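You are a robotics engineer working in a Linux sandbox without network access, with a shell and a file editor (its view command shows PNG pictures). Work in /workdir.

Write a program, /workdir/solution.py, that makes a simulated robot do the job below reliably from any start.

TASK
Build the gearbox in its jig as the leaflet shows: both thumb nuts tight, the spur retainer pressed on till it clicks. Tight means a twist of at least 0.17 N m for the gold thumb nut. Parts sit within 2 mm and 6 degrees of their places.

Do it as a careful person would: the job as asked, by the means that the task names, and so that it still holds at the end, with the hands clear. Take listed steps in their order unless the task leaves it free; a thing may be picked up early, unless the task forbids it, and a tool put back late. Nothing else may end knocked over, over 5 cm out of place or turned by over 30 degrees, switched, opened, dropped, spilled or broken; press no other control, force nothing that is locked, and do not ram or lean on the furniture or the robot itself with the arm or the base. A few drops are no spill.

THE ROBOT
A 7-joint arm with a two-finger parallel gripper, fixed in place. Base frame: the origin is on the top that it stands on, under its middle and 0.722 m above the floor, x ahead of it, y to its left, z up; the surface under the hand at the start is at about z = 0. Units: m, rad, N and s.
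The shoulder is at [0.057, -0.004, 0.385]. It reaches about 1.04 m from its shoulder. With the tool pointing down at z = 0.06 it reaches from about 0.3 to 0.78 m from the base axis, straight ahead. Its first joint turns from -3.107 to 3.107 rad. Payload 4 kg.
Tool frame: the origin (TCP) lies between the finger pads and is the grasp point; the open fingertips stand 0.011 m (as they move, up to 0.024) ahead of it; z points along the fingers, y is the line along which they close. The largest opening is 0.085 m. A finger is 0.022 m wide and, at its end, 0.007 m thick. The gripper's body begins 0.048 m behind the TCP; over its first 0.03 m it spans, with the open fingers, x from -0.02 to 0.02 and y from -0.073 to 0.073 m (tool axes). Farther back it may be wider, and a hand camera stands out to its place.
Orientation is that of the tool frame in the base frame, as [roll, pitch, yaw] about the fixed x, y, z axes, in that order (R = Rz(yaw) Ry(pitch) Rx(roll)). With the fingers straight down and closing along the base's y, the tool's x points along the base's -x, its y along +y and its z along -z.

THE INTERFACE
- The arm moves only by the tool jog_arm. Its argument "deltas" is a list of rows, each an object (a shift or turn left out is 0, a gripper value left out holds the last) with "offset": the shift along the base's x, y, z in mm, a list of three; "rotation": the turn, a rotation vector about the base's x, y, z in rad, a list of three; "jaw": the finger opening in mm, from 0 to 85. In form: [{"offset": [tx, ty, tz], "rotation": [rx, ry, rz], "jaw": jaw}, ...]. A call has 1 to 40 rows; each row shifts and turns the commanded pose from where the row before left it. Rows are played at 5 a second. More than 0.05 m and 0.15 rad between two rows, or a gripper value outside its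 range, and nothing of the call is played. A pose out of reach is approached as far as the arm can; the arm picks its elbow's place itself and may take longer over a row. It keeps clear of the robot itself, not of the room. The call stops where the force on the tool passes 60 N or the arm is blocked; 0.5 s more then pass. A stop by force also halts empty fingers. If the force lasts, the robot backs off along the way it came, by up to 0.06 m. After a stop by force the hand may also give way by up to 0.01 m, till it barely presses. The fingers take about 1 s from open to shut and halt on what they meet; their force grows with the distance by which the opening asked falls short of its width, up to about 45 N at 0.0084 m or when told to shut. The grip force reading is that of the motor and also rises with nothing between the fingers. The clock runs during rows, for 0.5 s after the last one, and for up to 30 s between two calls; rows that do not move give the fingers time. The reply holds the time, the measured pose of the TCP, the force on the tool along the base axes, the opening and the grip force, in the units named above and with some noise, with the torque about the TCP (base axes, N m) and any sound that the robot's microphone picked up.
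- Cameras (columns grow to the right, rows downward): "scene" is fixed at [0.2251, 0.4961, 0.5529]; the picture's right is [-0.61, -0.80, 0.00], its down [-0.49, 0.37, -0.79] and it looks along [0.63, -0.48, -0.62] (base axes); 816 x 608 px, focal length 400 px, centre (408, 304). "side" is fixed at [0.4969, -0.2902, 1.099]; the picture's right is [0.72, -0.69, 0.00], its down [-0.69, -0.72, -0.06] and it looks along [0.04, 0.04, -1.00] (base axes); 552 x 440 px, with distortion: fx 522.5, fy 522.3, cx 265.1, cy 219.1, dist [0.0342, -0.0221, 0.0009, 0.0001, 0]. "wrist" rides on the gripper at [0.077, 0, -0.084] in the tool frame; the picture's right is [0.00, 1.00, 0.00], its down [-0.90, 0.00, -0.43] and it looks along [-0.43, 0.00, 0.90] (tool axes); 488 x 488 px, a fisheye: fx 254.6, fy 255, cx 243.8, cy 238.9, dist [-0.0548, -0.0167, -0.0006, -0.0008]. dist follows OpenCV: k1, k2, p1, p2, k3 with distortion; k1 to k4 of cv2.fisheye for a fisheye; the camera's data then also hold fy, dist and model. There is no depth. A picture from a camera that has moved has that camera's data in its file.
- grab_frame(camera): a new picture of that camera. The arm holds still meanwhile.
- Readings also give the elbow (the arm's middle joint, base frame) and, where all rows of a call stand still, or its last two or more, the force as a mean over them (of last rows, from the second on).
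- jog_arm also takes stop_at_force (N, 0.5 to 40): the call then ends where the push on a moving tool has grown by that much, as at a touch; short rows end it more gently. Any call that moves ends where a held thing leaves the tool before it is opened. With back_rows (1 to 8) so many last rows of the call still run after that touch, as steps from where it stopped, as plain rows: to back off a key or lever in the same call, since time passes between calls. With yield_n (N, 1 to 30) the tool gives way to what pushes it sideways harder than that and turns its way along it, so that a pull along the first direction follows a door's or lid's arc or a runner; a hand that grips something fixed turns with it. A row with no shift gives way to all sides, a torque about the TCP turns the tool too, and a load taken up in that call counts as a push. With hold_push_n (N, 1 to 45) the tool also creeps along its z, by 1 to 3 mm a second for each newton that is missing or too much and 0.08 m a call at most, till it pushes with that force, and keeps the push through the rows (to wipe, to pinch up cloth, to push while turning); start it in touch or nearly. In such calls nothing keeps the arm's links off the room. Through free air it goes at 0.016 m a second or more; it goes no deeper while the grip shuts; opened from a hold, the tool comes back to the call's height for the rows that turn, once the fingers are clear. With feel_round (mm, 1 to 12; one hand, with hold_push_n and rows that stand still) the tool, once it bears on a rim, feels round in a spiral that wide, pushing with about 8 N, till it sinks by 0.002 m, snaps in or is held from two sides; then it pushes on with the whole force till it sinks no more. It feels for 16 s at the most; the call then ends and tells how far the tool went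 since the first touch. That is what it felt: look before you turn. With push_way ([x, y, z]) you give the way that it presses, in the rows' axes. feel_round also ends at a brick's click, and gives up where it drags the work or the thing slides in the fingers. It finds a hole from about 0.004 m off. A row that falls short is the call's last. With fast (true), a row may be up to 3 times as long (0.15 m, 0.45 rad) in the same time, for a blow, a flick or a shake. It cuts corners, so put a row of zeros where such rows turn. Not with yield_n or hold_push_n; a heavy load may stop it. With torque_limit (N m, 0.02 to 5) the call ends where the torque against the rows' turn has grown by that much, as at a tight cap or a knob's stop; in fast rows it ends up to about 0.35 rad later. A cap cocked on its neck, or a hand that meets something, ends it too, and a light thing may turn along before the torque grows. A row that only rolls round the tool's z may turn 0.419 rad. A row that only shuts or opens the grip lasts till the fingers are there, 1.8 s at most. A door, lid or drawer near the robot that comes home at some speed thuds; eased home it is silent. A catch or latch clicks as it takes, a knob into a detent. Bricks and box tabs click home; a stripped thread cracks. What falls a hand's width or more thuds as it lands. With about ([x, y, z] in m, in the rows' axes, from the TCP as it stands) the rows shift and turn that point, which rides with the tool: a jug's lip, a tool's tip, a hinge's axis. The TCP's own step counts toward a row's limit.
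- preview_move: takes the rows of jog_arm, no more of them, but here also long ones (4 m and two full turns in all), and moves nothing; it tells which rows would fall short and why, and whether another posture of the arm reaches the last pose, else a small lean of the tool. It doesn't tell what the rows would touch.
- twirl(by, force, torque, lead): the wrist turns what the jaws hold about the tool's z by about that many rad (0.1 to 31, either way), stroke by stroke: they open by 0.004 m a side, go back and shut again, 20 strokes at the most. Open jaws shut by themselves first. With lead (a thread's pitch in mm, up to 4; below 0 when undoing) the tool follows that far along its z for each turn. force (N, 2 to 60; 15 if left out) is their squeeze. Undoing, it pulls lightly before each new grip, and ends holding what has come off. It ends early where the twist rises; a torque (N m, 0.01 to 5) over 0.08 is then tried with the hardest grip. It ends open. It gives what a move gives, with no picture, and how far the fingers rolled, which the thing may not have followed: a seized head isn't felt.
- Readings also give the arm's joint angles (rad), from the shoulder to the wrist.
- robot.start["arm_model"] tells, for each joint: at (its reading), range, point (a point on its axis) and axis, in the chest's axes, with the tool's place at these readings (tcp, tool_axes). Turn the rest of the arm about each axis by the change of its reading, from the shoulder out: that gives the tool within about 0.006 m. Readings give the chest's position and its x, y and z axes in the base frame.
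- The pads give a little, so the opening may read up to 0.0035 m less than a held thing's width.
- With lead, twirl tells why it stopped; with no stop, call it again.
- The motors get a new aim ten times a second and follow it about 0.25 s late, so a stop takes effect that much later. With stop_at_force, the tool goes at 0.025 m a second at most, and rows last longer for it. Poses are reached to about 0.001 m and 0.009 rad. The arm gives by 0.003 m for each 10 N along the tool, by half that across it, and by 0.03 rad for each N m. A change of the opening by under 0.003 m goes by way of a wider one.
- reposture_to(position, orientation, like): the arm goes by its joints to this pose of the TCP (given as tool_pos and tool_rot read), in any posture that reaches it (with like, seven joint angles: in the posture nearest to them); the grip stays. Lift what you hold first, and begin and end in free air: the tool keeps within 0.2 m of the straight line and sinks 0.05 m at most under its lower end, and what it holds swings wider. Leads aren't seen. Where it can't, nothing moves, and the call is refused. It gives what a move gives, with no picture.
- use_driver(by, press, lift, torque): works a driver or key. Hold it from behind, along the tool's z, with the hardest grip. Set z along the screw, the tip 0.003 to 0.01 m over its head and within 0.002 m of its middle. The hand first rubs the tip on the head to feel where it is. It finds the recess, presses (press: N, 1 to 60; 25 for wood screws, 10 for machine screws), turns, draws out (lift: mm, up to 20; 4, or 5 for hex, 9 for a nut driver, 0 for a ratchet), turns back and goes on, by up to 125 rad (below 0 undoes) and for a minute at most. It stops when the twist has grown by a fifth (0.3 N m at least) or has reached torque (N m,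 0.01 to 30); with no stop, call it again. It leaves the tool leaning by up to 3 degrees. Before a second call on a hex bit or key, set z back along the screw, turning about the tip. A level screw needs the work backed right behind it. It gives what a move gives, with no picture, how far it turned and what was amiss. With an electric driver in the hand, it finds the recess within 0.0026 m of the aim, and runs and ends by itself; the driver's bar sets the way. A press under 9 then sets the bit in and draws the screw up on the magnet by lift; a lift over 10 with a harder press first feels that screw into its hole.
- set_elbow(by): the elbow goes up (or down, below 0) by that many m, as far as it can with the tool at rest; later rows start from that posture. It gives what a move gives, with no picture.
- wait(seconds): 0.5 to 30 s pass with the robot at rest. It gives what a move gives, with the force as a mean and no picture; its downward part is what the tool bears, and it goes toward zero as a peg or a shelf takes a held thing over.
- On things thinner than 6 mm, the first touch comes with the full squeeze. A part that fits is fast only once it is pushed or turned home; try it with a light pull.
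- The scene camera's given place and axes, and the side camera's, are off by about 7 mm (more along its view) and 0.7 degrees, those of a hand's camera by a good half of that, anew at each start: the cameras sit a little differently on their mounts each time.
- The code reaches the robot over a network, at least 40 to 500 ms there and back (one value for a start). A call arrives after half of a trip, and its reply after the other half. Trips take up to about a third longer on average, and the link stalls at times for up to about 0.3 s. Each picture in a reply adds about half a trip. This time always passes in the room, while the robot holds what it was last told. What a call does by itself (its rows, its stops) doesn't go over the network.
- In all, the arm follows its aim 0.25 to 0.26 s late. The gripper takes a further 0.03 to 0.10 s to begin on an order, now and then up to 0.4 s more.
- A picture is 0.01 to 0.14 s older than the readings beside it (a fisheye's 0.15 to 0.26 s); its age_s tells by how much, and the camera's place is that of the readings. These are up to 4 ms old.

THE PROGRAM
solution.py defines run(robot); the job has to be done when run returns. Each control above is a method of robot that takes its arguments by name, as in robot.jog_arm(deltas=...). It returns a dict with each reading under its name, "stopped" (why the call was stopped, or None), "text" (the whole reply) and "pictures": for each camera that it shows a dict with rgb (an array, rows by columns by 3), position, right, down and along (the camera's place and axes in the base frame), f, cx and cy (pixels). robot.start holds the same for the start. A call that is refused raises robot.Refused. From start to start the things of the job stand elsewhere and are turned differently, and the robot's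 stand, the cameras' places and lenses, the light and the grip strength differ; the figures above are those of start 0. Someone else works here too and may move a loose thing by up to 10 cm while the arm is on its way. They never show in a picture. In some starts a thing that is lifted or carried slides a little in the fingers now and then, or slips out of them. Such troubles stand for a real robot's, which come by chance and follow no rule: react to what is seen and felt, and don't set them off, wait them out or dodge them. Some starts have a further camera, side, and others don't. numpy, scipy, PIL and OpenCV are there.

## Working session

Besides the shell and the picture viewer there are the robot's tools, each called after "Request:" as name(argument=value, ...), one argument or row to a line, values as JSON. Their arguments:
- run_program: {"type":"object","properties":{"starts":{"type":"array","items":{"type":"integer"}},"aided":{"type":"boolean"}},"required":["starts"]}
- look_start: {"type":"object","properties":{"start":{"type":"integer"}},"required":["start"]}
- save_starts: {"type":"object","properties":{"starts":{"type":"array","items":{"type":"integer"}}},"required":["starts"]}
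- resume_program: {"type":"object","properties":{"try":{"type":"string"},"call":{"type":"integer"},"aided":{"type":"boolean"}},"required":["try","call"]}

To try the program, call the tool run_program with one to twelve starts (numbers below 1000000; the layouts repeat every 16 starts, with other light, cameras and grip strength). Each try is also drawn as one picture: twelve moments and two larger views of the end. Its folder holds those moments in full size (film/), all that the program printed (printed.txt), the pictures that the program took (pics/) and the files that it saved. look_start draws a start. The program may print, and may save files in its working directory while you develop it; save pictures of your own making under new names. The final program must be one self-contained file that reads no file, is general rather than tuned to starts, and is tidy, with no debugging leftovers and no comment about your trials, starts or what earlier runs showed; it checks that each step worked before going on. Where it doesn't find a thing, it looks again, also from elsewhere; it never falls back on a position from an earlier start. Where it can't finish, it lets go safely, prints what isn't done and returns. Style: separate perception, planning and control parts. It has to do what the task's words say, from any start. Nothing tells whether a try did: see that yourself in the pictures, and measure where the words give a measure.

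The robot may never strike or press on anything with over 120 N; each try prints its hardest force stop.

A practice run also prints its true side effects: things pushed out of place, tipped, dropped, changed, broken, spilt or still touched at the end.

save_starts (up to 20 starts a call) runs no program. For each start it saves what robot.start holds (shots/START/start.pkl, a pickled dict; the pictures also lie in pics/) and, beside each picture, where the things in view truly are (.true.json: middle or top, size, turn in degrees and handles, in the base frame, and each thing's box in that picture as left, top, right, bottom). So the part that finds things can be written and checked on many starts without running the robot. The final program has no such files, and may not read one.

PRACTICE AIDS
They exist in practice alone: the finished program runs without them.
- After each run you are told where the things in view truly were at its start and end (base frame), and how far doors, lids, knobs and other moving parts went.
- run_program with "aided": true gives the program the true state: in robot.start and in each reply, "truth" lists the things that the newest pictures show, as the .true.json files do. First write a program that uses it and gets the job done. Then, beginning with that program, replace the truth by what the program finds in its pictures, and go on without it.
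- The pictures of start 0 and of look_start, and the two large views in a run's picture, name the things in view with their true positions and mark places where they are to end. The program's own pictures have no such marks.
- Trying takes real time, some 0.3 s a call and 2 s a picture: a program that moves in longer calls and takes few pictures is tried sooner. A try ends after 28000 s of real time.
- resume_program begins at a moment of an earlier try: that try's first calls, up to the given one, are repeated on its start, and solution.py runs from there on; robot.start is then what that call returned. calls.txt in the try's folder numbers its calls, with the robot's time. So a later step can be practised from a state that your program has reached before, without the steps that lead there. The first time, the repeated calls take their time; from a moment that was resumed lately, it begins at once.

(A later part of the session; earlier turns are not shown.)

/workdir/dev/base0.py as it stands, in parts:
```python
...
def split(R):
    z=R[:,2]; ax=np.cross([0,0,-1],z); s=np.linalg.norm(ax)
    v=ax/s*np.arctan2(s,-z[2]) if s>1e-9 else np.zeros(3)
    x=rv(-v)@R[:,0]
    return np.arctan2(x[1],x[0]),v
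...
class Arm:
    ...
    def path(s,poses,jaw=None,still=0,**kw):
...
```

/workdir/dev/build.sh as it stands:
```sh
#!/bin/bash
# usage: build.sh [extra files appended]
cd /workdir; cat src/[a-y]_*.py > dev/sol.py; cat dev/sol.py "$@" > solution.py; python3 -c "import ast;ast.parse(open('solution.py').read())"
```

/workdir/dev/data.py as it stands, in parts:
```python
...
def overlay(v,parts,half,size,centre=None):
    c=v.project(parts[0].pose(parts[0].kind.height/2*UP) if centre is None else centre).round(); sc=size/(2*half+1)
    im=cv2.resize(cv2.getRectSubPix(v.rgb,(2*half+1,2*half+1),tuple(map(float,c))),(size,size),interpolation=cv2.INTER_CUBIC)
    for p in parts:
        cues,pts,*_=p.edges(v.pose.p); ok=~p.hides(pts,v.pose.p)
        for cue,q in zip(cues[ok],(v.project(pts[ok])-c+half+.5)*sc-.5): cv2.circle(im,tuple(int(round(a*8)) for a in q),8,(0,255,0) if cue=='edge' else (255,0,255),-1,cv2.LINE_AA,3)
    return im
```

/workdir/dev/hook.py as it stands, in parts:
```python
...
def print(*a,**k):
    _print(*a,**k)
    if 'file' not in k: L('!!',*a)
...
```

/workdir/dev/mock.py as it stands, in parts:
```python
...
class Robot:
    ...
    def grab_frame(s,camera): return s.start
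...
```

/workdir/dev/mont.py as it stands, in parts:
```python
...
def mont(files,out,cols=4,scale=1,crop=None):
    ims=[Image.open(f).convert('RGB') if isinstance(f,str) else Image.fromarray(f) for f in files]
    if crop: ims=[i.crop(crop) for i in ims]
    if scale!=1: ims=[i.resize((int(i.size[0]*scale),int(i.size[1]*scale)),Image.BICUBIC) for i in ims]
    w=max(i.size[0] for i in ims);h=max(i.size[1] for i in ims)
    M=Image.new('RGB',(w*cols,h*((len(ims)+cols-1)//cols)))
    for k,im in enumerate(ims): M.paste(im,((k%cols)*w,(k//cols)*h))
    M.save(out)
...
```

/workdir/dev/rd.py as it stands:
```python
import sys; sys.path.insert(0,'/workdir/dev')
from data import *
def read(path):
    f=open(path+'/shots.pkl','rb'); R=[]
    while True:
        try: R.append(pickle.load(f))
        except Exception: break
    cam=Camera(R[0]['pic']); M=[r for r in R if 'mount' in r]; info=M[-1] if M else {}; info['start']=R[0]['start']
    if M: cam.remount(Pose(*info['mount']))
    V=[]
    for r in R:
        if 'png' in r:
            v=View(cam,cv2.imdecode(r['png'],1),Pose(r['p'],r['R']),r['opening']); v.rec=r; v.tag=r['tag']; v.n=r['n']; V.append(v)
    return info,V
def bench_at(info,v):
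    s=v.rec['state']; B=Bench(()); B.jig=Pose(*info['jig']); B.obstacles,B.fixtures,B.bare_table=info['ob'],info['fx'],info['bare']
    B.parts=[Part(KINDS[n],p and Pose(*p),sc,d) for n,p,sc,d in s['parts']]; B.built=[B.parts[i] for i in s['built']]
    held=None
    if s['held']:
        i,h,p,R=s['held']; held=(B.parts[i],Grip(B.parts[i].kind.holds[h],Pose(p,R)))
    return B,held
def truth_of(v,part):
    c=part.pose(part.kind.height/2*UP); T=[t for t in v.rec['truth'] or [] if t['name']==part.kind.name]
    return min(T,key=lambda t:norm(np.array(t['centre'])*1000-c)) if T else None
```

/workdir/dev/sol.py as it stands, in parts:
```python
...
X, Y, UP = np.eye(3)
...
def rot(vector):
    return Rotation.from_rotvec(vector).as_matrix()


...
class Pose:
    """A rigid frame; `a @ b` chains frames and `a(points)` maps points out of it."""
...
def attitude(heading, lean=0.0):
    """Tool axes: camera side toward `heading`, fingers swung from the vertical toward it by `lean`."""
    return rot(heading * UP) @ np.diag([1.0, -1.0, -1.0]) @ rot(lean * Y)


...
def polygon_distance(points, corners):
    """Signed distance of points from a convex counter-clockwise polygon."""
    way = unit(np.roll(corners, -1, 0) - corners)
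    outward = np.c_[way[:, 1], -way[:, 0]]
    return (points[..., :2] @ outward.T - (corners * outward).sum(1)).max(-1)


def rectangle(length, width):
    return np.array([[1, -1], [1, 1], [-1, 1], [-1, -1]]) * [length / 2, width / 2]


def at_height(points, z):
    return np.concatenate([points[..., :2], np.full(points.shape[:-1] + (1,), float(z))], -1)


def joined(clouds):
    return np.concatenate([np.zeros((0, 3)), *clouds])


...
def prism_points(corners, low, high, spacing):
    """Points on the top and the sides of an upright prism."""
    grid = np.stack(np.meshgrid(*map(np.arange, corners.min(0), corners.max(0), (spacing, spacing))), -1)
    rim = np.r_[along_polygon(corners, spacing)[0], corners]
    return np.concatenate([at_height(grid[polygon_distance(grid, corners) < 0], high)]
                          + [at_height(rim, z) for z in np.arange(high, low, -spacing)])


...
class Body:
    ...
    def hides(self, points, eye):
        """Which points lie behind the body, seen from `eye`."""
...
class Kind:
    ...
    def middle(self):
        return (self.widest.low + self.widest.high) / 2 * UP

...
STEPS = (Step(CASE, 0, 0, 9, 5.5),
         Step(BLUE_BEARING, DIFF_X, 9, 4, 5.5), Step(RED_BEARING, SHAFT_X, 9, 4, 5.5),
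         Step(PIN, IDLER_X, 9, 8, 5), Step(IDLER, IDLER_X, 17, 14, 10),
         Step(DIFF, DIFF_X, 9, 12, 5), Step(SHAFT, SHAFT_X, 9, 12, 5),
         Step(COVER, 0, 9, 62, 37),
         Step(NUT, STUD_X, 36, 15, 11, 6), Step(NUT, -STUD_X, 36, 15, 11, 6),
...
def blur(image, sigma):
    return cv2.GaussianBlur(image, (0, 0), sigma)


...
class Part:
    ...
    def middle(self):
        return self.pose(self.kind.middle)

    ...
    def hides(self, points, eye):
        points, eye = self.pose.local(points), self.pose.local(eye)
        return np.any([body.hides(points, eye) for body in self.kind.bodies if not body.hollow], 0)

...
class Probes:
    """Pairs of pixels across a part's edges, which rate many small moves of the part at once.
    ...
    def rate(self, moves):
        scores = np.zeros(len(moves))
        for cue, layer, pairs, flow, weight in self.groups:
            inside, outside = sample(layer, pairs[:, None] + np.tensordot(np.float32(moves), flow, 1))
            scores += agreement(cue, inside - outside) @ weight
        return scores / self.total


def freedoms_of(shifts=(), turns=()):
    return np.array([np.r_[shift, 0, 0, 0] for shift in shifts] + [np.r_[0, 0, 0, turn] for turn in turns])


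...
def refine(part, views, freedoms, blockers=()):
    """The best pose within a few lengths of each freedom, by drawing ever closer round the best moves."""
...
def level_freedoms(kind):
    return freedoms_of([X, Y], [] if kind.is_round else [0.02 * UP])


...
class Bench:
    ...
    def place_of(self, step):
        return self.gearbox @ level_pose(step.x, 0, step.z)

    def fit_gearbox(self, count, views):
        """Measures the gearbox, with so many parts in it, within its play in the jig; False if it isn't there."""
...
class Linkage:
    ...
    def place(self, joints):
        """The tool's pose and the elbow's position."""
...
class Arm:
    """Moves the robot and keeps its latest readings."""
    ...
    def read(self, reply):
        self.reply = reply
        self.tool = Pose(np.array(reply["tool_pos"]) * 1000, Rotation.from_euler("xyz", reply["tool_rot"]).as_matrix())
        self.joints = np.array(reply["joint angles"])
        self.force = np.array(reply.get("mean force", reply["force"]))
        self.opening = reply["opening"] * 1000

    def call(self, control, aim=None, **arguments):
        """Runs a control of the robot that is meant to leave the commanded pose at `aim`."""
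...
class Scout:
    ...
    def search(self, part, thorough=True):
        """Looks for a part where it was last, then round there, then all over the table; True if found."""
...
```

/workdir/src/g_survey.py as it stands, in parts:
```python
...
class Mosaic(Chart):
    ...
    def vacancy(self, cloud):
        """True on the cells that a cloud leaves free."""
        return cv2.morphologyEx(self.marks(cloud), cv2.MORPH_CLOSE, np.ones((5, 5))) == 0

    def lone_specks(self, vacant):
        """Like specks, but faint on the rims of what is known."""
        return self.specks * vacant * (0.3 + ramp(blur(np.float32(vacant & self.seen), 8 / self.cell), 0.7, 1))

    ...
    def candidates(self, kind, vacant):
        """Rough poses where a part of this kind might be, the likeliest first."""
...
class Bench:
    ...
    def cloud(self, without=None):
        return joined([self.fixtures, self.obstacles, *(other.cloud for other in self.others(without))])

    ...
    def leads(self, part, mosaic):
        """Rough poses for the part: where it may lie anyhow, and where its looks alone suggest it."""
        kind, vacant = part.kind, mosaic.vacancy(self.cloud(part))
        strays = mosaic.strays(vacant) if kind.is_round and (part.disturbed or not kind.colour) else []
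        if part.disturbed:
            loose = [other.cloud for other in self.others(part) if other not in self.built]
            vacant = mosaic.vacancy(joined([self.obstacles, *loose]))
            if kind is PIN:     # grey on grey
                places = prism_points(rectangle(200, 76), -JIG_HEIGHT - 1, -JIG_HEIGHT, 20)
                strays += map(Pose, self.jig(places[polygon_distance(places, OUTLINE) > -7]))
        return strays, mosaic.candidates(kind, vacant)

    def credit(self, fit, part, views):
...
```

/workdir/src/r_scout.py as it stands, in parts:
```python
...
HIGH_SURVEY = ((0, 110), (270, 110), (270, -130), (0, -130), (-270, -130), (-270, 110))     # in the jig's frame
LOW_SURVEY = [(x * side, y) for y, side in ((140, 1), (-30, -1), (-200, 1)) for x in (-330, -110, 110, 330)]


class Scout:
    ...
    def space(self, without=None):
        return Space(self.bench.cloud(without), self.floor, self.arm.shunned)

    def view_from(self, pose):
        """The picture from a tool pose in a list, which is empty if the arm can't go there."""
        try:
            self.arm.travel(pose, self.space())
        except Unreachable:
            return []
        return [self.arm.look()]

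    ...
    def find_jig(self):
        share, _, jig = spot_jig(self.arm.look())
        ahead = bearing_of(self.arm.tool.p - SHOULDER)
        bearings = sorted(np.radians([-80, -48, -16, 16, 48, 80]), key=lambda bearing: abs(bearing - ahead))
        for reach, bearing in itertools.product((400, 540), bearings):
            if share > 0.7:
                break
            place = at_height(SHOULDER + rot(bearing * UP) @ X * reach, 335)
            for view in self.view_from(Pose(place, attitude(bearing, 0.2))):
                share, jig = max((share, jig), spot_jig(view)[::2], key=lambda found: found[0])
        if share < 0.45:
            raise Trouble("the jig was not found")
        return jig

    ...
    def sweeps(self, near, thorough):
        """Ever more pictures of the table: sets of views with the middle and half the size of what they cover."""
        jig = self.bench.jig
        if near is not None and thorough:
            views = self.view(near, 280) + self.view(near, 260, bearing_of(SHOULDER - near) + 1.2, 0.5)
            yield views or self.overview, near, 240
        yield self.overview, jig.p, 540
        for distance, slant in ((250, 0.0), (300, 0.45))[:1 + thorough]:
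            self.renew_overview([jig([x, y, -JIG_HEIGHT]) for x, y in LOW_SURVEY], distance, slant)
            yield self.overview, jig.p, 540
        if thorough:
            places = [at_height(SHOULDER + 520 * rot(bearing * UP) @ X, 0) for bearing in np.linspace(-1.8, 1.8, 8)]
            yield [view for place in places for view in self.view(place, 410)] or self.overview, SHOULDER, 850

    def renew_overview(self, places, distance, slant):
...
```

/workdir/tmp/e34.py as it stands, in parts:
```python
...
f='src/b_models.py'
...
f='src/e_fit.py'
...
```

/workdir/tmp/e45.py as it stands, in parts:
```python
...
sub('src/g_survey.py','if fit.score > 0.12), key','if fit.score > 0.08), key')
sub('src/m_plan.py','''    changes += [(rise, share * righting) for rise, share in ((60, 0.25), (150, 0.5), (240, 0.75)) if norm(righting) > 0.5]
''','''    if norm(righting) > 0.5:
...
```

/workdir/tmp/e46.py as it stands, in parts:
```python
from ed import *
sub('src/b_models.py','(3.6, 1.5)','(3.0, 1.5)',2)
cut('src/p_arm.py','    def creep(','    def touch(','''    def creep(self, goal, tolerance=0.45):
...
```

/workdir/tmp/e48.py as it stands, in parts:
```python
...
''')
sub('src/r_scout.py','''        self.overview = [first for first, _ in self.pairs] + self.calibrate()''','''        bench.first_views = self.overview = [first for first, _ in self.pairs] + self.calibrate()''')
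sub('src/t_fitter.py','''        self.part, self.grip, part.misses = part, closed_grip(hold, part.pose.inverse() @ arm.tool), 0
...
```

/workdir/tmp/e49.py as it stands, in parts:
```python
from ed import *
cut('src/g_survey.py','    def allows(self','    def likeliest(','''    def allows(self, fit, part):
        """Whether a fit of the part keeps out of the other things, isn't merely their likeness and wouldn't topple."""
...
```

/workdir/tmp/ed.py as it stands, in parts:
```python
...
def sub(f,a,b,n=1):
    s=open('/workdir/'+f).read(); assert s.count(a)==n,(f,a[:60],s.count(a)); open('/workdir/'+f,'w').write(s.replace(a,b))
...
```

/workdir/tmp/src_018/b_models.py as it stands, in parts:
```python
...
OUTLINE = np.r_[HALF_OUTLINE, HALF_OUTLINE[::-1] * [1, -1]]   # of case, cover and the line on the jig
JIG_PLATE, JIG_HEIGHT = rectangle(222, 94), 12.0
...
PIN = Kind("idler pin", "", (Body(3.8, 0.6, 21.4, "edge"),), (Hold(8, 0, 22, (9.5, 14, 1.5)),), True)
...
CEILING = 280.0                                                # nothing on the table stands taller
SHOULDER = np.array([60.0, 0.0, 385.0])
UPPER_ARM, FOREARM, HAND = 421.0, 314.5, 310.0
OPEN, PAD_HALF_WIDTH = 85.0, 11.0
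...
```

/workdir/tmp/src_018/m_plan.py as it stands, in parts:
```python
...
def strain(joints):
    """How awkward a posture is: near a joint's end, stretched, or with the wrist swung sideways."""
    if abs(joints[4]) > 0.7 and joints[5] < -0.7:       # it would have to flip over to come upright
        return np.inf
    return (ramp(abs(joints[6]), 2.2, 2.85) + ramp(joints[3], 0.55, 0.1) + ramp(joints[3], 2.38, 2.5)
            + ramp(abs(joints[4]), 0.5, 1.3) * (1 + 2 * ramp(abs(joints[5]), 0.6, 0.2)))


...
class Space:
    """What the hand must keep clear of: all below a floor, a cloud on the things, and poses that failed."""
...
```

Request:
resume_program(
  try="018_start73",
  call=279,
  aided=true,
)

```text
start 73: the program ran to its end; ended at 511 s after 11 calls; force stops 0; side effects: gb large bearing is still touched; picture: runs/020_start73/film.png
truly, at the start (base frame, m): gearbox case middle [0.419, 0.238, 0.026], turned 112.0 degrees; small red bearing middle [0.357, 0.465, 0.004], turned -78.0 degrees; large blue bearing middle [0.163, 0.197, 0.004], turned 128.0 degrees; small red bearing middle [0.138, 0.417, 0.004], turned 151.0 degrees; large blue bearing middle [0.18, 0.324, 0.004], turned 105.0 degrees; idler pin middle [0.221, 0.181, 0.011], turned 67.0 degrees; top shaft middle [0.329, -0.019, 0.008], turned 93.0 degrees; differential gear middle [0.299, 0.087, 0.021], turned -3.0 degrees; idler gear middle [0.133, 0.13, 0.006], turned 138.0 degrees; gearbox cover middle [0.381, 0.561, 0.016], turned -27.0 degrees; slipper plate middle [0.225, 0.061, 0.004], turned 40.0 degrees; yellow spur gear middle [0.251, -0.065, 0.004], turned 16.0 degrees; gold thumb nut middle [0.354, 0.085, 0.006], turned -124.0 degrees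; gold thumb nut middle [0.176, -0.028, 0.006], turned -144.0 degrees; spur retainer middle [0.192, 0.379, 0.007], turned -108.0 degrees; gearbox leaflet middle [0.609, 0.259, 0.133], turned -88.0 degrees
truly, at the end (base frame, m): gearbox case middle [0.295, 0.259, 0.038], turned -90.0 degrees; small red bearing middle [0.357, 0.465, 0.004], turned -78.0 degrees; large blue bearing middle [0.163, 0.197, 0.004], turned 128.0 degrees; small red bearing middle [0.138, 0.417, 0.004], turned 151.0 degrees; large blue bearing middle [0.419, 0.238, 0.257], turned 168.0 degrees; top shaft middle [0.329, -0.019, 0.008], turned 93.0 degrees; differential gear middle [0.299, 0.087, 0.021], turned -3.0 degrees; idler gear middle [0.133, 0.13, 0.006], turned 138.0 degrees; gearbox cover middle [0.381, 0.561, 0.016], turned -27.0 degrees; slipper plate middle [0.225, 0.061, 0.004], turned 40.0 degrees; yellow spur gear middle [0.251, -0.065, 0.004], turned 16.0 degrees; gold thumb nut middle [0.354, 0.085, 0.006], turned -124.0 degrees; gold thumb nut middle [0.176, -0.028, 0.006], turned -144.0 degrees; spur retainer middle [0.192, 0.379, 0.007], turned -108.0 degrees; gearbox leaflet middle [0.609, 0.259, 0.133], turned -88.0 degrees
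[ 1.35  0.77  0.05  2.4  -1.37 -0.37 -0.6 ] [250.5 259.   88.3] 22.938308668989553 27.5 [ 1.32  0.77  0.    2.4  -1.4  -0.4  -0.58]
far reposture_to was refused: it found no way there; nothing moved [ 0.59  0.42  0.    1.76 -0.    0.96  0.01]
same OK [ 1.32  0.77  0.01  2.4  -1.39 -0.4  -0.58] [250.3 259.1  88.5]
up10 OK [ 1.32  0.73  0.    2.4  -1.46 -0.4  -0.5 ] [250.4 258.8  98.2]
[ 1.32  0.63  0.    2.4  -1.72 -0.4  -0.23]
far after lift reposture_to was refused: it found no way there; nothing moved [ 0.59  0.42  0.    1.76 -0.    0.96  0.01]
[ 1.19  0.67 -0.07  2.21 -1.94 -0.47  0.1 ]
far after out reposture_to was refused: it found no way there; nothing moved [ 0.59  0.42  0.    1.76 -0.    0.96  0.01]
[ 0.53  0.74 -0.59  2.06 -2.35 -0.57  0.8 ]
far after righting reposture_to was refused: it found no way there; nothing moved [ 0.59  0.42  0.    1.76 -0.    0.96  0.01]
far nolike OK [-0.14  0.77 -1.24  1.73 -2.36 -1.23  2.43] [418.8 237.7 280.3]
```

```bash
cd /workdir; cat > tmp/exp_ref.py <<'EOF'

def run(robot):
    robot.start["pictures"]=robot.grab_frame(camera="wrist")["pictures"]; arm=Arm(robot); np.set_printoptions(precision=2,suppress=True)
    def go(q):
        goal=arm.linkage.place(np.array(q))[0]
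        try: arm.call('reposture_to',goal,position=(goal.p/1000).tolist(),orientation=Rotation.from_matrix(goal.R).as_euler('xyz').tolist(),like=list(q)); return 'ok' if abs(arm.joints-q).max()<.25 else 'other%s'%arm.joints
        except Trouble as e: return 'NO'
    far=[.59,.42,0,1.76,0,.96,0]
    for q5 in (-1.4,-1.2,-1.0,-.8,-.6):
        a=go([1.32,.7,0,2.3,q5,-.4,-.5]); b=go(far); print(q5,-.4,a,b)
        if b=='ok': break
    for q5,q6,q7 in ((-1.4,-.1,-.5),(-1.4,-.2,-.5),(-1.4,-.3,-.5),(-1.4,-.4,1.4),(-1.0,-.6,1),(-.6,-.8,.5),(-.6,-1.3,0),(1.4,.4,0),(1.4,.8,0),(1.74,.4,-2),(2.2,.4,-2),(2.2,.8,-2)):
        a=go([1.32,.7,0,2.2,q5,q6,q7]); b=go(far); print(q5,q6,q7,a,b)
EOF
dev/build.sh tmp/exp_ref.py
```

```text
(no output)
```

Request:
resume_program(
  try="018_start73",
  call=279,
  aided=true,
)

```text
start 73: the program ran to its end; ended at 596 s after 29 calls; force stops 0; side effects: none; picture: runs/021_start73/film.png
truly, at the start (base frame, m): gearbox case middle [0.419, 0.238, 0.026], turned 112.0 degrees; small red bearing middle [0.357, 0.465, 0.004], turned -78.0 degrees; large blue bearing middle [0.163, 0.197, 0.004], turned 128.0 degrees; small red bearing middle [0.138, 0.417, 0.004], turned 151.0 degrees; large blue bearing middle [0.18, 0.324, 0.004], turned 105.0 degrees; idler pin middle [0.221, 0.181, 0.011], turned 67.0 degrees; top shaft middle [0.329, -0.019, 0.008], turned 93.0 degrees; differential gear middle [0.299, 0.087, 0.021], turned -3.0 degrees; idler gear middle [0.133, 0.13, 0.006], turned 138.0 degrees; gearbox cover middle [0.381, 0.561, 0.016], turned -27.0 degrees; slipper plate middle [0.225, 0.061, 0.004], turned 40.0 degrees; yellow spur gear middle [0.251, -0.065, 0.004], turned 16.0 degrees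; gold thumb nut middle [0.354, 0.085, 0.006], turned -124.0 degrees; gold thumb nut middle [0.176, -0.028, 0.006], turned -144.0 degrees; spur retainer middle [0.192, 0.379, 0.007], turned -108.0 degrees; gearbox leaflet middle [0.609, 0.259, 0.133], turned -88.0 degrees
truly, at the end (base frame, m): gearbox case middle [0.295, 0.259, 0.038], turned -90.0 degrees; small red bearing middle [0.357, 0.465, 0.004], turned -78.0 degrees; large blue bearing middle [0.163, 0.197, 0.004], turned 128.0 degrees; small red bearing middle [0.138, 0.417, 0.004], turned 151.0 degrees; large blue bearing middle [0.339, 0.492, 0.004], turned 120.0 degrees; top shaft middle [0.329, -0.019, 0.008], turned 93.0 degrees; differential gear middle [0.299, 0.087, 0.021], turned -3.0 degrees; idler gear middle [0.133, 0.13, 0.006], turned 138.0 degrees; gearbox cover middle [0.381, 0.561, 0.016], turned -27.0 degrees; slipper plate middle [0.225, 0.061, 0.004], turned 40.0 degrees; yellow spur gear middle [0.251, -0.065, 0.004], turned 16.0 degrees; gold thumb nut middle [0.354, 0.085, 0.006], turned -124.0 degrees; gold thumb nut middle [0.176, -0.028, 0.006], turned -144.0 degrees; spur retainer middle [0.192, 0.379, 0.007], turned -108.0 degrees; gearbox leaflet middle [0.609, 0.259, 0.133], turned -88.0 degrees
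-1.4 -0.4 ok NO
-1.2 -0.4 ok ok
-1.4 -0.1 -0.5 NO ok
-1.4 -0.2 -0.5 NO ok
-1.4 -0.3 -0.5 NO ok
-1.4 -0.4 1.4 NO ok
-1.0 -0.6 1 NO ok
-0.6 -0.8 0.5 other[ 1.46  0.65  0.36  2.04 -0.68 -0.2   0.53] ok
-0.6 -1.3 0 ok ok
1.4 0.4 0 ok ok
1.4 0.8 0 ok ok
1.74 0.4 -2 ok ok
2.2 0.4 -2 ok ok
2.2 0.8 -2 ok ok
```

```bash
cd /workdir; cat tmp/t57b.py; grep -h " plan " runs/01[5678]_start*/log.txt | python3 -c "
import sys,re,numpy as np
Q=np.array([re.search(r'q \[(.*)\]',l).group(1).split() for l in sys.stdin],float); print(len(Q)); print(Q[(Q[:,5]<0)&(abs(Q[:,4])>.35)])"
```

```text
# planner-level drop test with routes: python3 tmp/t57b.py from to | list
import sys; sys.path.insert(0,'/workdir/tmp')
from t57 import *
K=Linkage(pickle.load(open('shots/0/start.pkl','rb')))
seeds=range(int(sys.argv[1]),int(sys.argv[2])) if ',' not in sys.argv[1] else eval(sys.argv[1]); n=0
for seed in seeds:
    r,B,p,place,k=scene(seed); t0=time.time(); o=[]; bad=False
    desc='%d %s step %d %s t%.0f at %s dir %.0f r%.0f'%(seed,r[9:],k,p.kind.name,np.degrees(p.pose.tilt),B.jig.local(p.middle).round(),np.degrees(wrap(bearing_of(p.pose.axis)-B.jig.yaw)),norm((p.middle-SHOULDER)[:2]))
    for i in range(6):
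        tool=Pose(p.middle+130*UP,attitude(bearing_of(p.middle-SHOULDER)))
        if posture(tool) is None or Space(B.cloud()).room(tool,hand_boxes(40))<14: tool=Pose(B.jig.p+180*UP,attitude(bearing_of(B.jig.p-SHOULDER)))
        t=plan_move(B,lambda w:Space(B.cloud(w)),p,place,tool)
        if t is None: break
        h=t.source@t.grip.pose; a=h.shifted(45*UP); b=(t.goal@t.grip.pose).shifted((STEPS[k].entry+20 if t.building else 35)*UP)
        if posture(a) is None: a=h.shifted(-45*h.axis)
        R1=plan_route(K,Space(B.cloud()),posture(tool),tool,h.shifted(-45*h.axis),hand_boxes(t.grip.hold.opening))
        R2=plan_route(K,Space(B.cloud(t.part)),posture(a),a,b,np.array([*hand_boxes(t.grip.hold.width),*load_boxes(t.part.kind,t.grip)]))
        R3=plan_route(K,Space(B.cloud(t.part)),posture(b),b,tool,hand_boxes(t.grip.hold.opening))
        bad|=not (R1 and R2 and R3)
        o.append('%s%s>%.0f l%.0f/%.0f sw%.1f/%.1f R%s'%('' if t.part is p else 'other','pinch%d'%t.grip.hold.width if t.grip.hold.loose else '',np.degrees(t.goal.tilt),180-np.degrees(h.tilt),180-np.degrees(b.tilt),posture(h)[4],posture(b)[4],''.join(str(len(x or [])) for x in (R1,R2,R3))))
        if t.building: break
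        t.part.pose=t.goal
    n+=1
    if bad or not (t and t.building) or len(o)>3 or ',' in sys.argv[1]: print('ROUTE' if bad else 'OK  ' if t and t.building else 'FAIL',desc,' | '.join(o),'%.0fs'%(time.time()-t0),flush=True)
print('done',n)
847
[[-0.8  0.9  0.   2.4  0.9 -0.1 -1.4]
 [ 0.3  1.4  0.   2.2  1.2 -1.2  0.5]
 [ 1.5  1.3  0.   1.9 -1.4 -1.1 -0.1]
 [ 0.4  1.4  0.   2.2  0.9 -1.3  0.3]
 [ 1.3  1.3  0.   1.9 -1.4 -1.1 -0. ]
 [ 1.3  1.3  0.   1.9 -1.4 -1.1 -0. ]
 [ 1.3  1.3  0.   1.9 -1.4 -1.1 -0. ]
 [ 1.3  1.3  0.   1.9 -1.4 -1.1 -0. ]
 [ 1.3  1.3  0.   1.9 -1.4 -1.1 -0. ]
 [ 1.3  1.3  0.   1.9 -1.4 -1.1 -0. ]
 [ 1.3  1.3  0.   1.9 -1.4 -1.1 -0. ]
 [ 1.3  1.3  0.   1.9 -1.4 -1.1 -0. ]
 [-1.3  1.3  0.   1.2 -1.1 -0.4  0.7]
 [-0.5  1.4  0.   2.2  1.5 -1.   0.6]
 [-0.4  1.4  0.   2.2  0.9 -1.3  0.4]
 [-0.4  1.4  0.   2.2  0.9 -1.3  0.4]
 [-2.1  1.5  0.   2.3  1.3 -1.1  0.7]
 [-0.4  1.3  0.   2.3 -1.3 -0.9 -0.5]
 [-0.3  1.3  0.   2.  -1.4 -1.1 -0.2]
 [-1.6  1.4  0.   2.3  0.9 -1.3  0.5]
 [-1.7  1.3  0.   2.   1.4 -1.1  0.2]
 [-0.5  1.3  0.   2.3 -0.8 -1.1 -0.4]
 [-0.5  1.3  0.   2.3 -0.8 -1.1 -0.4]
 [-0.5  1.3  0.   2.3 -0.8 -1.1 -0.4]
 [-0.5  1.3  0.   2.3 -0.8 -1.1 -0.4]
 [-0.5  1.3  0.   2.3 -0.8 -1.1 -0.4]
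 [-0.5  1.3  0.   2.3 -0.8 -1.1 -0.4]
 [-0.5  1.3  0.   2.3 -0.8 -1.1 -0.4]
 [-0.5  1.3  0.   2.3 -0.8 -1.1 -0.4]
 [-0.5  1.3  0.   2.3 -0.8 -1.1 -0.4]
 [-0.5  1.3  0.   2.3 -0.8 -1.1 -0.4]
 [-0.5  1.3  0.   2.3 -0.8 -1.1 -0.4]
 [ 0.   1.4  0.   2.1  1.2 -1.2  0.4]
 [-0.4  1.2  0.   1.7  1.6 -0.9 -0.3]
 [-0.8  0.9  0.   2.4  0.8 -0.1 -1.3]
 [ 0.3  1.   0.   2.   1.3 -0.5  2.8]
 [ 1.3  0.9  0.   2.4 -1.1 -0.4 -0.9]
 [ 1.3  0.9  0.   2.4 -1.2 -0.5 -1.3]
 [ 1.3  0.9  0.   2.4 -1.2 -0.4 -1.7]
 [ 1.3  0.9  0.   2.4 -1.1 -0.4 -1.4]
 [ 0.5  0.9  0.   2.4  0.4 -0.1 -0.5]]
```

```bash
cd /workdir; python3 - <<'EOF'
s=open('tmp/exp_ref.py').read()
s=s.replace("(-1.4,-1.2,-1.0,-.8,-.6)","(-1.2,)")
i=s.index("((-1.4,-.1"); j=s.index("):",i)
s=s[:i]+"((1.74,.4,-2),(2.4,.4,-2),(2.4,1.1,-2),(-.69,-.8,.5),(-.69,-1.3,0),(-.69,-.4,0),(-2.,1.1,2)"+s[j:]
s=s.replace("print(q5,q6,q7,a,b)","print(q5,q6,q7,a,b,arm.opening)")
open('tmp/exp_ref.py','w').write(s)
EOF
dev/build.sh tmp/exp_ref.py; (python3 tmp/t57b.py 0 150 > tmp/p0.txt 2>&1 &)
```

```text
(no output)
```

Request:
resume_program(
  try="018_start73",
  call=279,
  aided=true,
)

```text
start 73: the program ran to its end; ended at 599 s after 17 calls; force stops 0; side effects: none; picture: runs/022_start73/film.png
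truly, at the start (base frame, m): gearbox case middle [0.419, 0.238, 0.026], turned 112.0 degrees; small red bearing middle [0.357, 0.465, 0.004], turned -78.0 degrees; large blue bearing middle [0.163, 0.197, 0.004], turned 128.0 degrees; small red bearing middle [0.138, 0.417, 0.004], turned 151.0 degrees; large blue bearing middle [0.18, 0.324, 0.004], turned 105.0 degrees; idler pin middle [0.221, 0.181, 0.011], turned 67.0 degrees; top shaft middle [0.329, -0.019, 0.008], turned 93.0 degrees; differential gear middle [0.299, 0.087, 0.021], turned -3.0 degrees; idler gear middle [0.133, 0.13, 0.006], turned 138.0 degrees; gearbox cover middle [0.381, 0.561, 0.016], turned -27.0 degrees; slipper plate middle [0.225, 0.061, 0.004], turned 40.0 degrees; yellow spur gear middle [0.251, -0.065, 0.004], turned 16.0 degrees; gold thumb nut middle [0.354, 0.085, 0.006], turned -124.0 degrees; gold thumb nut middle [0.176, -0.028, 0.006], turned -144.0 degrees; spur retainer middle [0.192, 0.379, 0.007], turned -108.0 degrees; gearbox leaflet middle [0.609, 0.259, 0.133], turned -88.0 degrees
truly, at the end (base frame, m): gearbox case middle [0.295, 0.259, 0.038], turned -90.0 degrees; small red bearing middle [0.357, 0.465, 0.004], turned -78.0 degrees; large blue bearing middle [0.163, 0.197, 0.004], turned 128.0 degrees; small red bearing middle [0.138, 0.417, 0.004], turned 151.0 degrees; large blue bearing middle [0.405, 0.512, 0.014], turned -173.0 degrees; top shaft middle [0.329, -0.019, 0.008], turned 93.0 degrees; differential gear middle [0.299, 0.087, 0.021], turned -3.0 degrees; idler gear middle [0.133, 0.13, 0.006], turned 138.0 degrees; gearbox cover middle [0.382, 0.562, 0.016], turned -27.0 degrees; slipper plate middle [0.225, 0.061, 0.004], turned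 40.0 degrees; yellow spur gear middle [0.251, -0.065, 0.004], turned 16.0 degrees; gold thumb nut middle [0.354, 0.085, 0.006], turned -124.0 degrees; gold thumb nut middle [0.176, -0.028, 0.006], turned -144.0 degrees; spur retainer middle [0.192, 0.379, 0.007], turned -108.0 degrees; gearbox leaflet middle [0.609, 0.259, 0.133], turned -88.0 degrees
-1.2 -0.4 ok ok
1.74 0.4 -2 ok ok 0.0
2.4 0.4 -2 ok ok 0.0
2.4 1.1 -2 ok ok 0.0
-0.69 -0.8 0.5 ok ok 0.0
-0.69 -1.3 0 ok ok 0.0
-0.69 -0.4 0 ok ok 0.0
-2.0 1.1 2 ok ok 0.0
```

```bash
cd /workdir/tmp; sleep 100; cat p0.txt; cat > e50.py <<'EOF'
from ed import *
sub('src/m_plan.py','''    if abs(joints[4]) > 0.7 and joints[5] < -0.7:       # it''','''    if abs(joints[4]) > 0.7 and joints[5] < -0.15:      # it''')
sub('src/b_models.py','''SHOULDER = np.array([60.0, 0.0, 385.0])
''','''BACK_WALL = np.mgrid[-1000:1000:30, 410:411, 0:750:30].reshape(3, -1).T     # behind the leaflets, in the jig's frame
SHOULDER = np.array([60.0, 0.0, 385.0])
''')
sub('src/r_scout.py','''        return Space(self.bench.cloud(without), self.floor, self.arm.shunned)
''','''        wall = [self.bench.jig(BACK_WALL)] if self.bench.jig else []
        return Space(joined([self.bench.cloud(without), *wall]), self.floor, self.arm.shunned)
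''')
sub('src/r_scout.py','''        for reach, bearing in itertools.product((400, 540), bearings):''','''        for lean, bearing in itertools.product((0.2, 0.6), bearings):''')
sub('src/r_scout.py','''@ X * reach, 335)
            for view in self.view_from(Pose(place, attitude(bearing, 0.2))):''','''@ X * 400, 335)
            for view in self.view_from(Pose(place, attitude(bearing, lean))):''')
sub('src/r_scout.py','''            places = [at_height(SHOULDER + 520 * rot(bearing * UP) @ X, 0) for bearing in np.linspace(-1.8, 1.8, 8)]
            yield [view for place in places for view in self.view(place, 410)] or self.overview, SHOULDER, 850
''','''            views = [view for x, y in WIDE_SURVEY for view in self.view(jig([x, y, -JIG_HEIGHT]), 410)]
            yield views or self.overview, jig.p, 950
''')
sub('src/r_scout.py','''for x in (-330, -110, 110, 330)]
''','''for x in (-330, -110, 110, 330)]
WIDE_SURVEY = ((500, 60), (300, -300), (-100, -300), (-500, -300), (-800, -300), (-800, 60), (-500, 60))
''')
sub('src/g_survey.py','''            vacant = mosaic.vacancy(joined([self.obstacles, *loose]))
            if kind is PIN:     # grey on grey
                places = prism_points(rectangle(200, 76), -JIG_HEIGHT - 1, -JIG_HEIGHT, 20)
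                strays += map(Pose, self.jig(places[polygon_distance(places, OUTLINE) > -7]))
        return strays, mosaic.candidates(kind, vacant)
''','''            vacant = mosaic.vacancy(joined([self.obstacles, *loose]))
        if part.disturbed and kind is PIN:      # no mosaic shows it on the jig, grey on grey
            places = np.mgrid[-100:101:20, -38:39:19, -JIG_HEIGHT:0:JIG_HEIGHT].reshape(3, -1).T
            strays += map(Pose, self.jig(places[polygon_distance(places, OUTLINE) > -7]))
        return strays, mosaic.candidates(kind, vacant)
''')
sub('src/g_survey.py','''        """Like specks, but faint on the rims of what is known."""
''','''        """Like specks, but faint on the rims of what is known, and none amid strong colours."""
        vacant = vacant & (blur(np.ptp(self.image, axis=-1), 4 / self.cell) < 0.25)
''')
EOF
python3 e50.py; cd ..; dev/build.sh dev/hook.py; python3 tmp/t73.py | grep -v "^    .* $"
```

```text
OK   7 13 step 9 gold thumb nut t180 at [230. -93.  -7.] dir 88 r146 >180 l40/40 sw0.2/-0.2 R131 | >90 l60/30 sw0.7/-0.6 R231 | >0 l30/60 sw0.6/-0.0 R123 | >0 l0/0 sw-0.0/-0.0 R111 14s
OK   41 31 step 14 spur retainer t180 at [-118.  -94.   -5.] dir -131 r367 >180 l40/40 sw-0.3/-0.2 R111 | >90 l60/30 sw-0.7/0.9 R231 | >0 l30/60 sw-0.9/-0.0 R122 | >0 l0/0 sw-0.0/-0.0 R111 20s
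OK   45 6 step 8 gold thumb nut t180 at [105.  13.   5.] dir 17 r614 pinch22>180 l0/0 sw-0.0/-0.0 R132 | >90 l60/30 sw1.4/0.8 R121 | >0 l30/60 sw-0.9/-0.0 R132 | >0 l0/0 sw-0.0/-0.0 R111 19s
018_start66 [ 512. -276.   16.] [-83.68 -28.08   4.  ] 4.9s
    [ 511.57 -275.95   16.  ] 0.56 t0 *
018_start73 [260. 256.  21.] [  2.8  -35.05   9.  ] 4.8s
    [259.26 256.68  16.  ] 0.35 t0 *
018_start76 [ 161. -508.   16.] [-32.97 -33.96   4.  ] 29.0s
    [ 161.17 -507.46   15.8 ] 0.19 t90 *
    [ 164.47 -511.78   23.  ] 0.10 t0 *
018_start79 [ 530. -154.   16.] [ -7.34 -29.03   4.  ] 32.0s
    [ 529.55 -153.45   22.16] 0.15 t47 *
018_start79 [ 530. -154.   16.] [ -7.34 -29.03   4.  ] 42.4s
    [ 531.71 -153.4    15.8 ] 0.17 t90 *
016_start42 [592.  93.   4.] [-225.37   57.3    -8.  ] 21.5s
    [591.52  93.23   3.8 ] 0.27 t90 *
016_start33 [129. 517.   4.] [-84.34  79.01  -8.  ] 28.7s
    [128.58 517.46   3.8 ] 0.35 t90 *
016_start47 [621.  28.   4.] [-71.48 164.    -8.  ] 24.8s
    [620.68  26.99   3.8 ] 0.29 t90 *
    [616.82  21.66  11.  ] 0.24 t0 *
```

```bash
cd /workdir; cat tmp/p0.txt | cut -c1-220; cat > tmp/t75.py <<'EOF'
import sys; sys.path.insert(0,'/workdir/dev')
from rd import *
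cv2.setNumThreads(1); import collections
P=collections.defaultdict(list); A=collections.defaultdict(list)
for r in sorted(glob.glob('runs/017_start*'))+['runs/018_start%d'%s for s in (65,67,68,69,72,74,77)]:
    info,V=read(r); G=[v for v in V if v.tag.startswith('view_gearbox')]
    for a,b in zip(G,G[1:]):
        if b.n!=a.n+1: continue
        B,_=bench_at(info,b); n=len(B.built)+('check_seated' in b.tag)
        B.built=[Part(s.kind) for s in STEPS[:n]]
        if not B.fit_gearbox(n,[a,b]): continue
        for i,p in enumerate(B.built):
            if i and not any(o.hides(p.middle[None],p.middle+1000*UP) for o in B.built[i+1:]):
                P[i].append(refine(p,[a,b],.5*level_freedoms(p.kind),[o for o in B.built if o is not p]).score)
        for i in range(n,min(n+5,15)):
            s=STEPS[i]; p=Part(s.kind,B.place_of(s))
            if (i>7)==(n>7): A[i].append(refine(p,[a,b],.5*level_freedoms(p.kind),B.built).score)
for i in range(1,15): print(i,STEPS[i].kind.name,'present',len(P[i]),np.percentile(P[i],[0,5,50]),'absent',len(A[i]),np.percentile(A[i],[50,95,100]))
EOF
python3 tmp/t75.py
```

```text
OK   7 13 step 9 gold thumb nut t180 at [230. -93.  -7.] dir 88 r146 >180 l40/40 sw0.2/-0.2 R131 | >90 l60/30 sw0.7/-0.6 R231 | >0 l30/60 sw0.6/-0.0 R123 | >0 l0/0 sw-0.0/-0.0 R111 14s
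OK   41 31 step 14 spur retainer t180 at [-118.  -94.   -5.] dir -131 r367 >180 l40/40 sw-0.3/-0.2 R111 | >90 l60/30 sw-0.7/0.9 R231 | >0 l30/60 sw-0.9/-0.0 R122 | >0 l0/0 sw-0.0/-0.0 R111 20s
OK   45 6 step 8 gold thumb nut t180 at [105.  13.   5.] dir 17 r614 pinch22>180 l0/0 sw-0.0/-0.0 R132 | >90 l60/30 sw1.4/0.8 R121 | >0 l30/60 sw-0.9/-0.0 R132 | >0 l0/0 sw-0.0/-0.0 R111 19s
OK   88 27 step 3 idler pin t90 at [97. 14.  4.] dir 107 r698 other>0 l15/30 sw-0.3/-0.7 R132 | pinch22>90 l0/0 sw-0.0/-0.0 R121 | >0 l40/50 sw-0.8/0.5 R121 | >0 l0/0 sw-0.0/-0.0 R122 56s
OK   92 25 step 9 gold thumb nut t180 at [ 168. -104.   -7.] dir 103 r159 >180 l40/40 sw-0.5/-0.5 R121 | >90 l60/30 sw0.7/-0.6 R221 | >0 l30/60 sw0.6/-0.9 R132 | >0 l0/0 sw-0.0/-0.0 R111 16s
OK   98 19 step 14 spur retainer t180 at [-230. -126.   -5.] dir -169 r317 >180 l40/40 sw-0.0/-0.0 R111 | >90 l60/30 sw-0.7/0.8 R221 | >0 l30/60 sw-0.9/-0.0 R122 | >0 l0/0 sw-0.0/-0.0 R111 20s
1 large blue bearing present 82 [0.37 0.59 0.64] absent 19 [0.11 0.12 0.12]
2 small red bearing present 80 [0.52 0.55 0.67] absent 40 [0.11 0.14 0.14]
3 idler pin present 19 [0.52 0.53 0.6 ] absent 63 [0.61 0.75 0.77]
4 idler gear present 57 [0.42 0.45 0.49] absent 82 [0.08 0.2  0.25]
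5 differential gear present 38 [0.5  0.51 0.53] absent 101 [0.2  0.27 0.31]
6 top shaft present 19 [0.44 0.44 0.47] absent 101 [0.31 0.48 0.6 ]
7 gearbox cover present 230 [0.4  0.43 0.49] absent 99 [0.13 0.16 0.17]
8 gold thumb nut present 211 [0.22 0.29 0.37] absent 19 [0.04 0.07 0.08]
9 gold thumb nut present 156 [0.18 0.31 0.45] absent 74 [0.04 0.07 0.08]
10 large blue bearing present 100 [0.47 0.53 0.59] absent 130 [0.16 0.2  0.61]
11 small red bearing present 21 [0.47 0.48 0.55] absent 152 [0.15 0.19 0.21]
12 slipper plate present 19 [0.36 0.39 0.46] absent 173 [0.   0.02 0.03]
13 yellow spur gear present 19 [0.53 0.58 0.64] absent 173 [-0.    0.01  0.04]
14 spur retainer present 19 [0.39 0.39 0.45] absent 137 [0.   0.   0.02]
```

```bash
cd /workdir; cat > tmp/t76.py <<'EOF'
import sys; sys.path.insert(0,'/workdir/dev')
from rd import *
cv2.setNumThreads(1); ims=[]
for r in sorted(glob.glob('runs/017_start*'))[:6]:
    info,V=read(r); G=[v for v in V if v.tag.startswith('view_gearbox')]
    for a,b in zip(G,G[1:]):
        if b.n!=a.n+1: continue
        B,_=bench_at(info,b); n=len(B.built)+('check_seated' in b.tag)
        B.built=[Part(s.kind) for s in STEPS[:n]]
        if n not in (3,6) or not B.fit_gearbox(n,[a,b]): continue
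        s=STEPS[n]; p=Part(s.kind,B.place_of(s)); f=refine(p,[a,b],.5*level_freedoms(p.kind),B.built)
        print(r,n,b.tag,'%.2f'%f.score,[Probes(f,[v],freedoms_of([X,Y]),0,B.built).rate(np.zeros((1,2))) for v in (a,b)])
        ims+=[overlay(v,[f],45,240) for v in (a,b)]
mont(ims,'tmp/a.png',8)
EOF
python3 tmp/t76.py
```

```text
runs/017_start48 3 view_gearbox<check_seated<advance<build_ 0.47 [array([0.47]), array([0.47])]
runs/017_start48 6 view_gearbox<check_seated<advance<build_ 0.38 [array([0.18]), array([0.4])]
runs/017_start50 3 view_gearbox<check_seated<advance<build_ 0.47 [array([0.5]), array([0.43])]
runs/017_start50 6 view_gearbox<check_seated<advance<build_ 0.55 [array([0.37]), array([0.6])]
runs/017_start52 3 view_gearbox<check_seated<advance<build_ 0.44 [array([0.37]), array([0.52])]
runs/017_start52 6 view_gearbox<check_seated<advance<build_ 0.37 [array([0.]), array([0.38])]
runs/017_start54 3 view_gearbox<check_seated<advance<build_ 0.54 [array([0.61]), array([0.46])]
runs/017_start54 6 view_gearbox<check_seated<advance<build_ 0.56 [array([0.]), array([0.55])]
runs/017_start55 3 view_gearbox<check_seated<advance<build_ 0.48 [array([0.4]), array([0.55])]
runs/017_start55 3 view_gearbox<measure_place<advance<build 0.60 [array([0.75]), array([0.45])]
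runs/017_start55 3 view_gearbox<measure_place<advance<build 0.53 [array([0.33]), array([0.76])]
runs/017_start55 6 view_gearbox<check_seated<advance<build_ 0.41 [array([0.]), array([0.41])]
runs/017_start56 3 view_gearbox<check_seated<advance<build_ 0.60 [array([0.46]), array([0.77])]
runs/017_start56 6 view_gearbox<check_seated<advance<build_ 0.43 [array([0.12]), array([0.45])]
```

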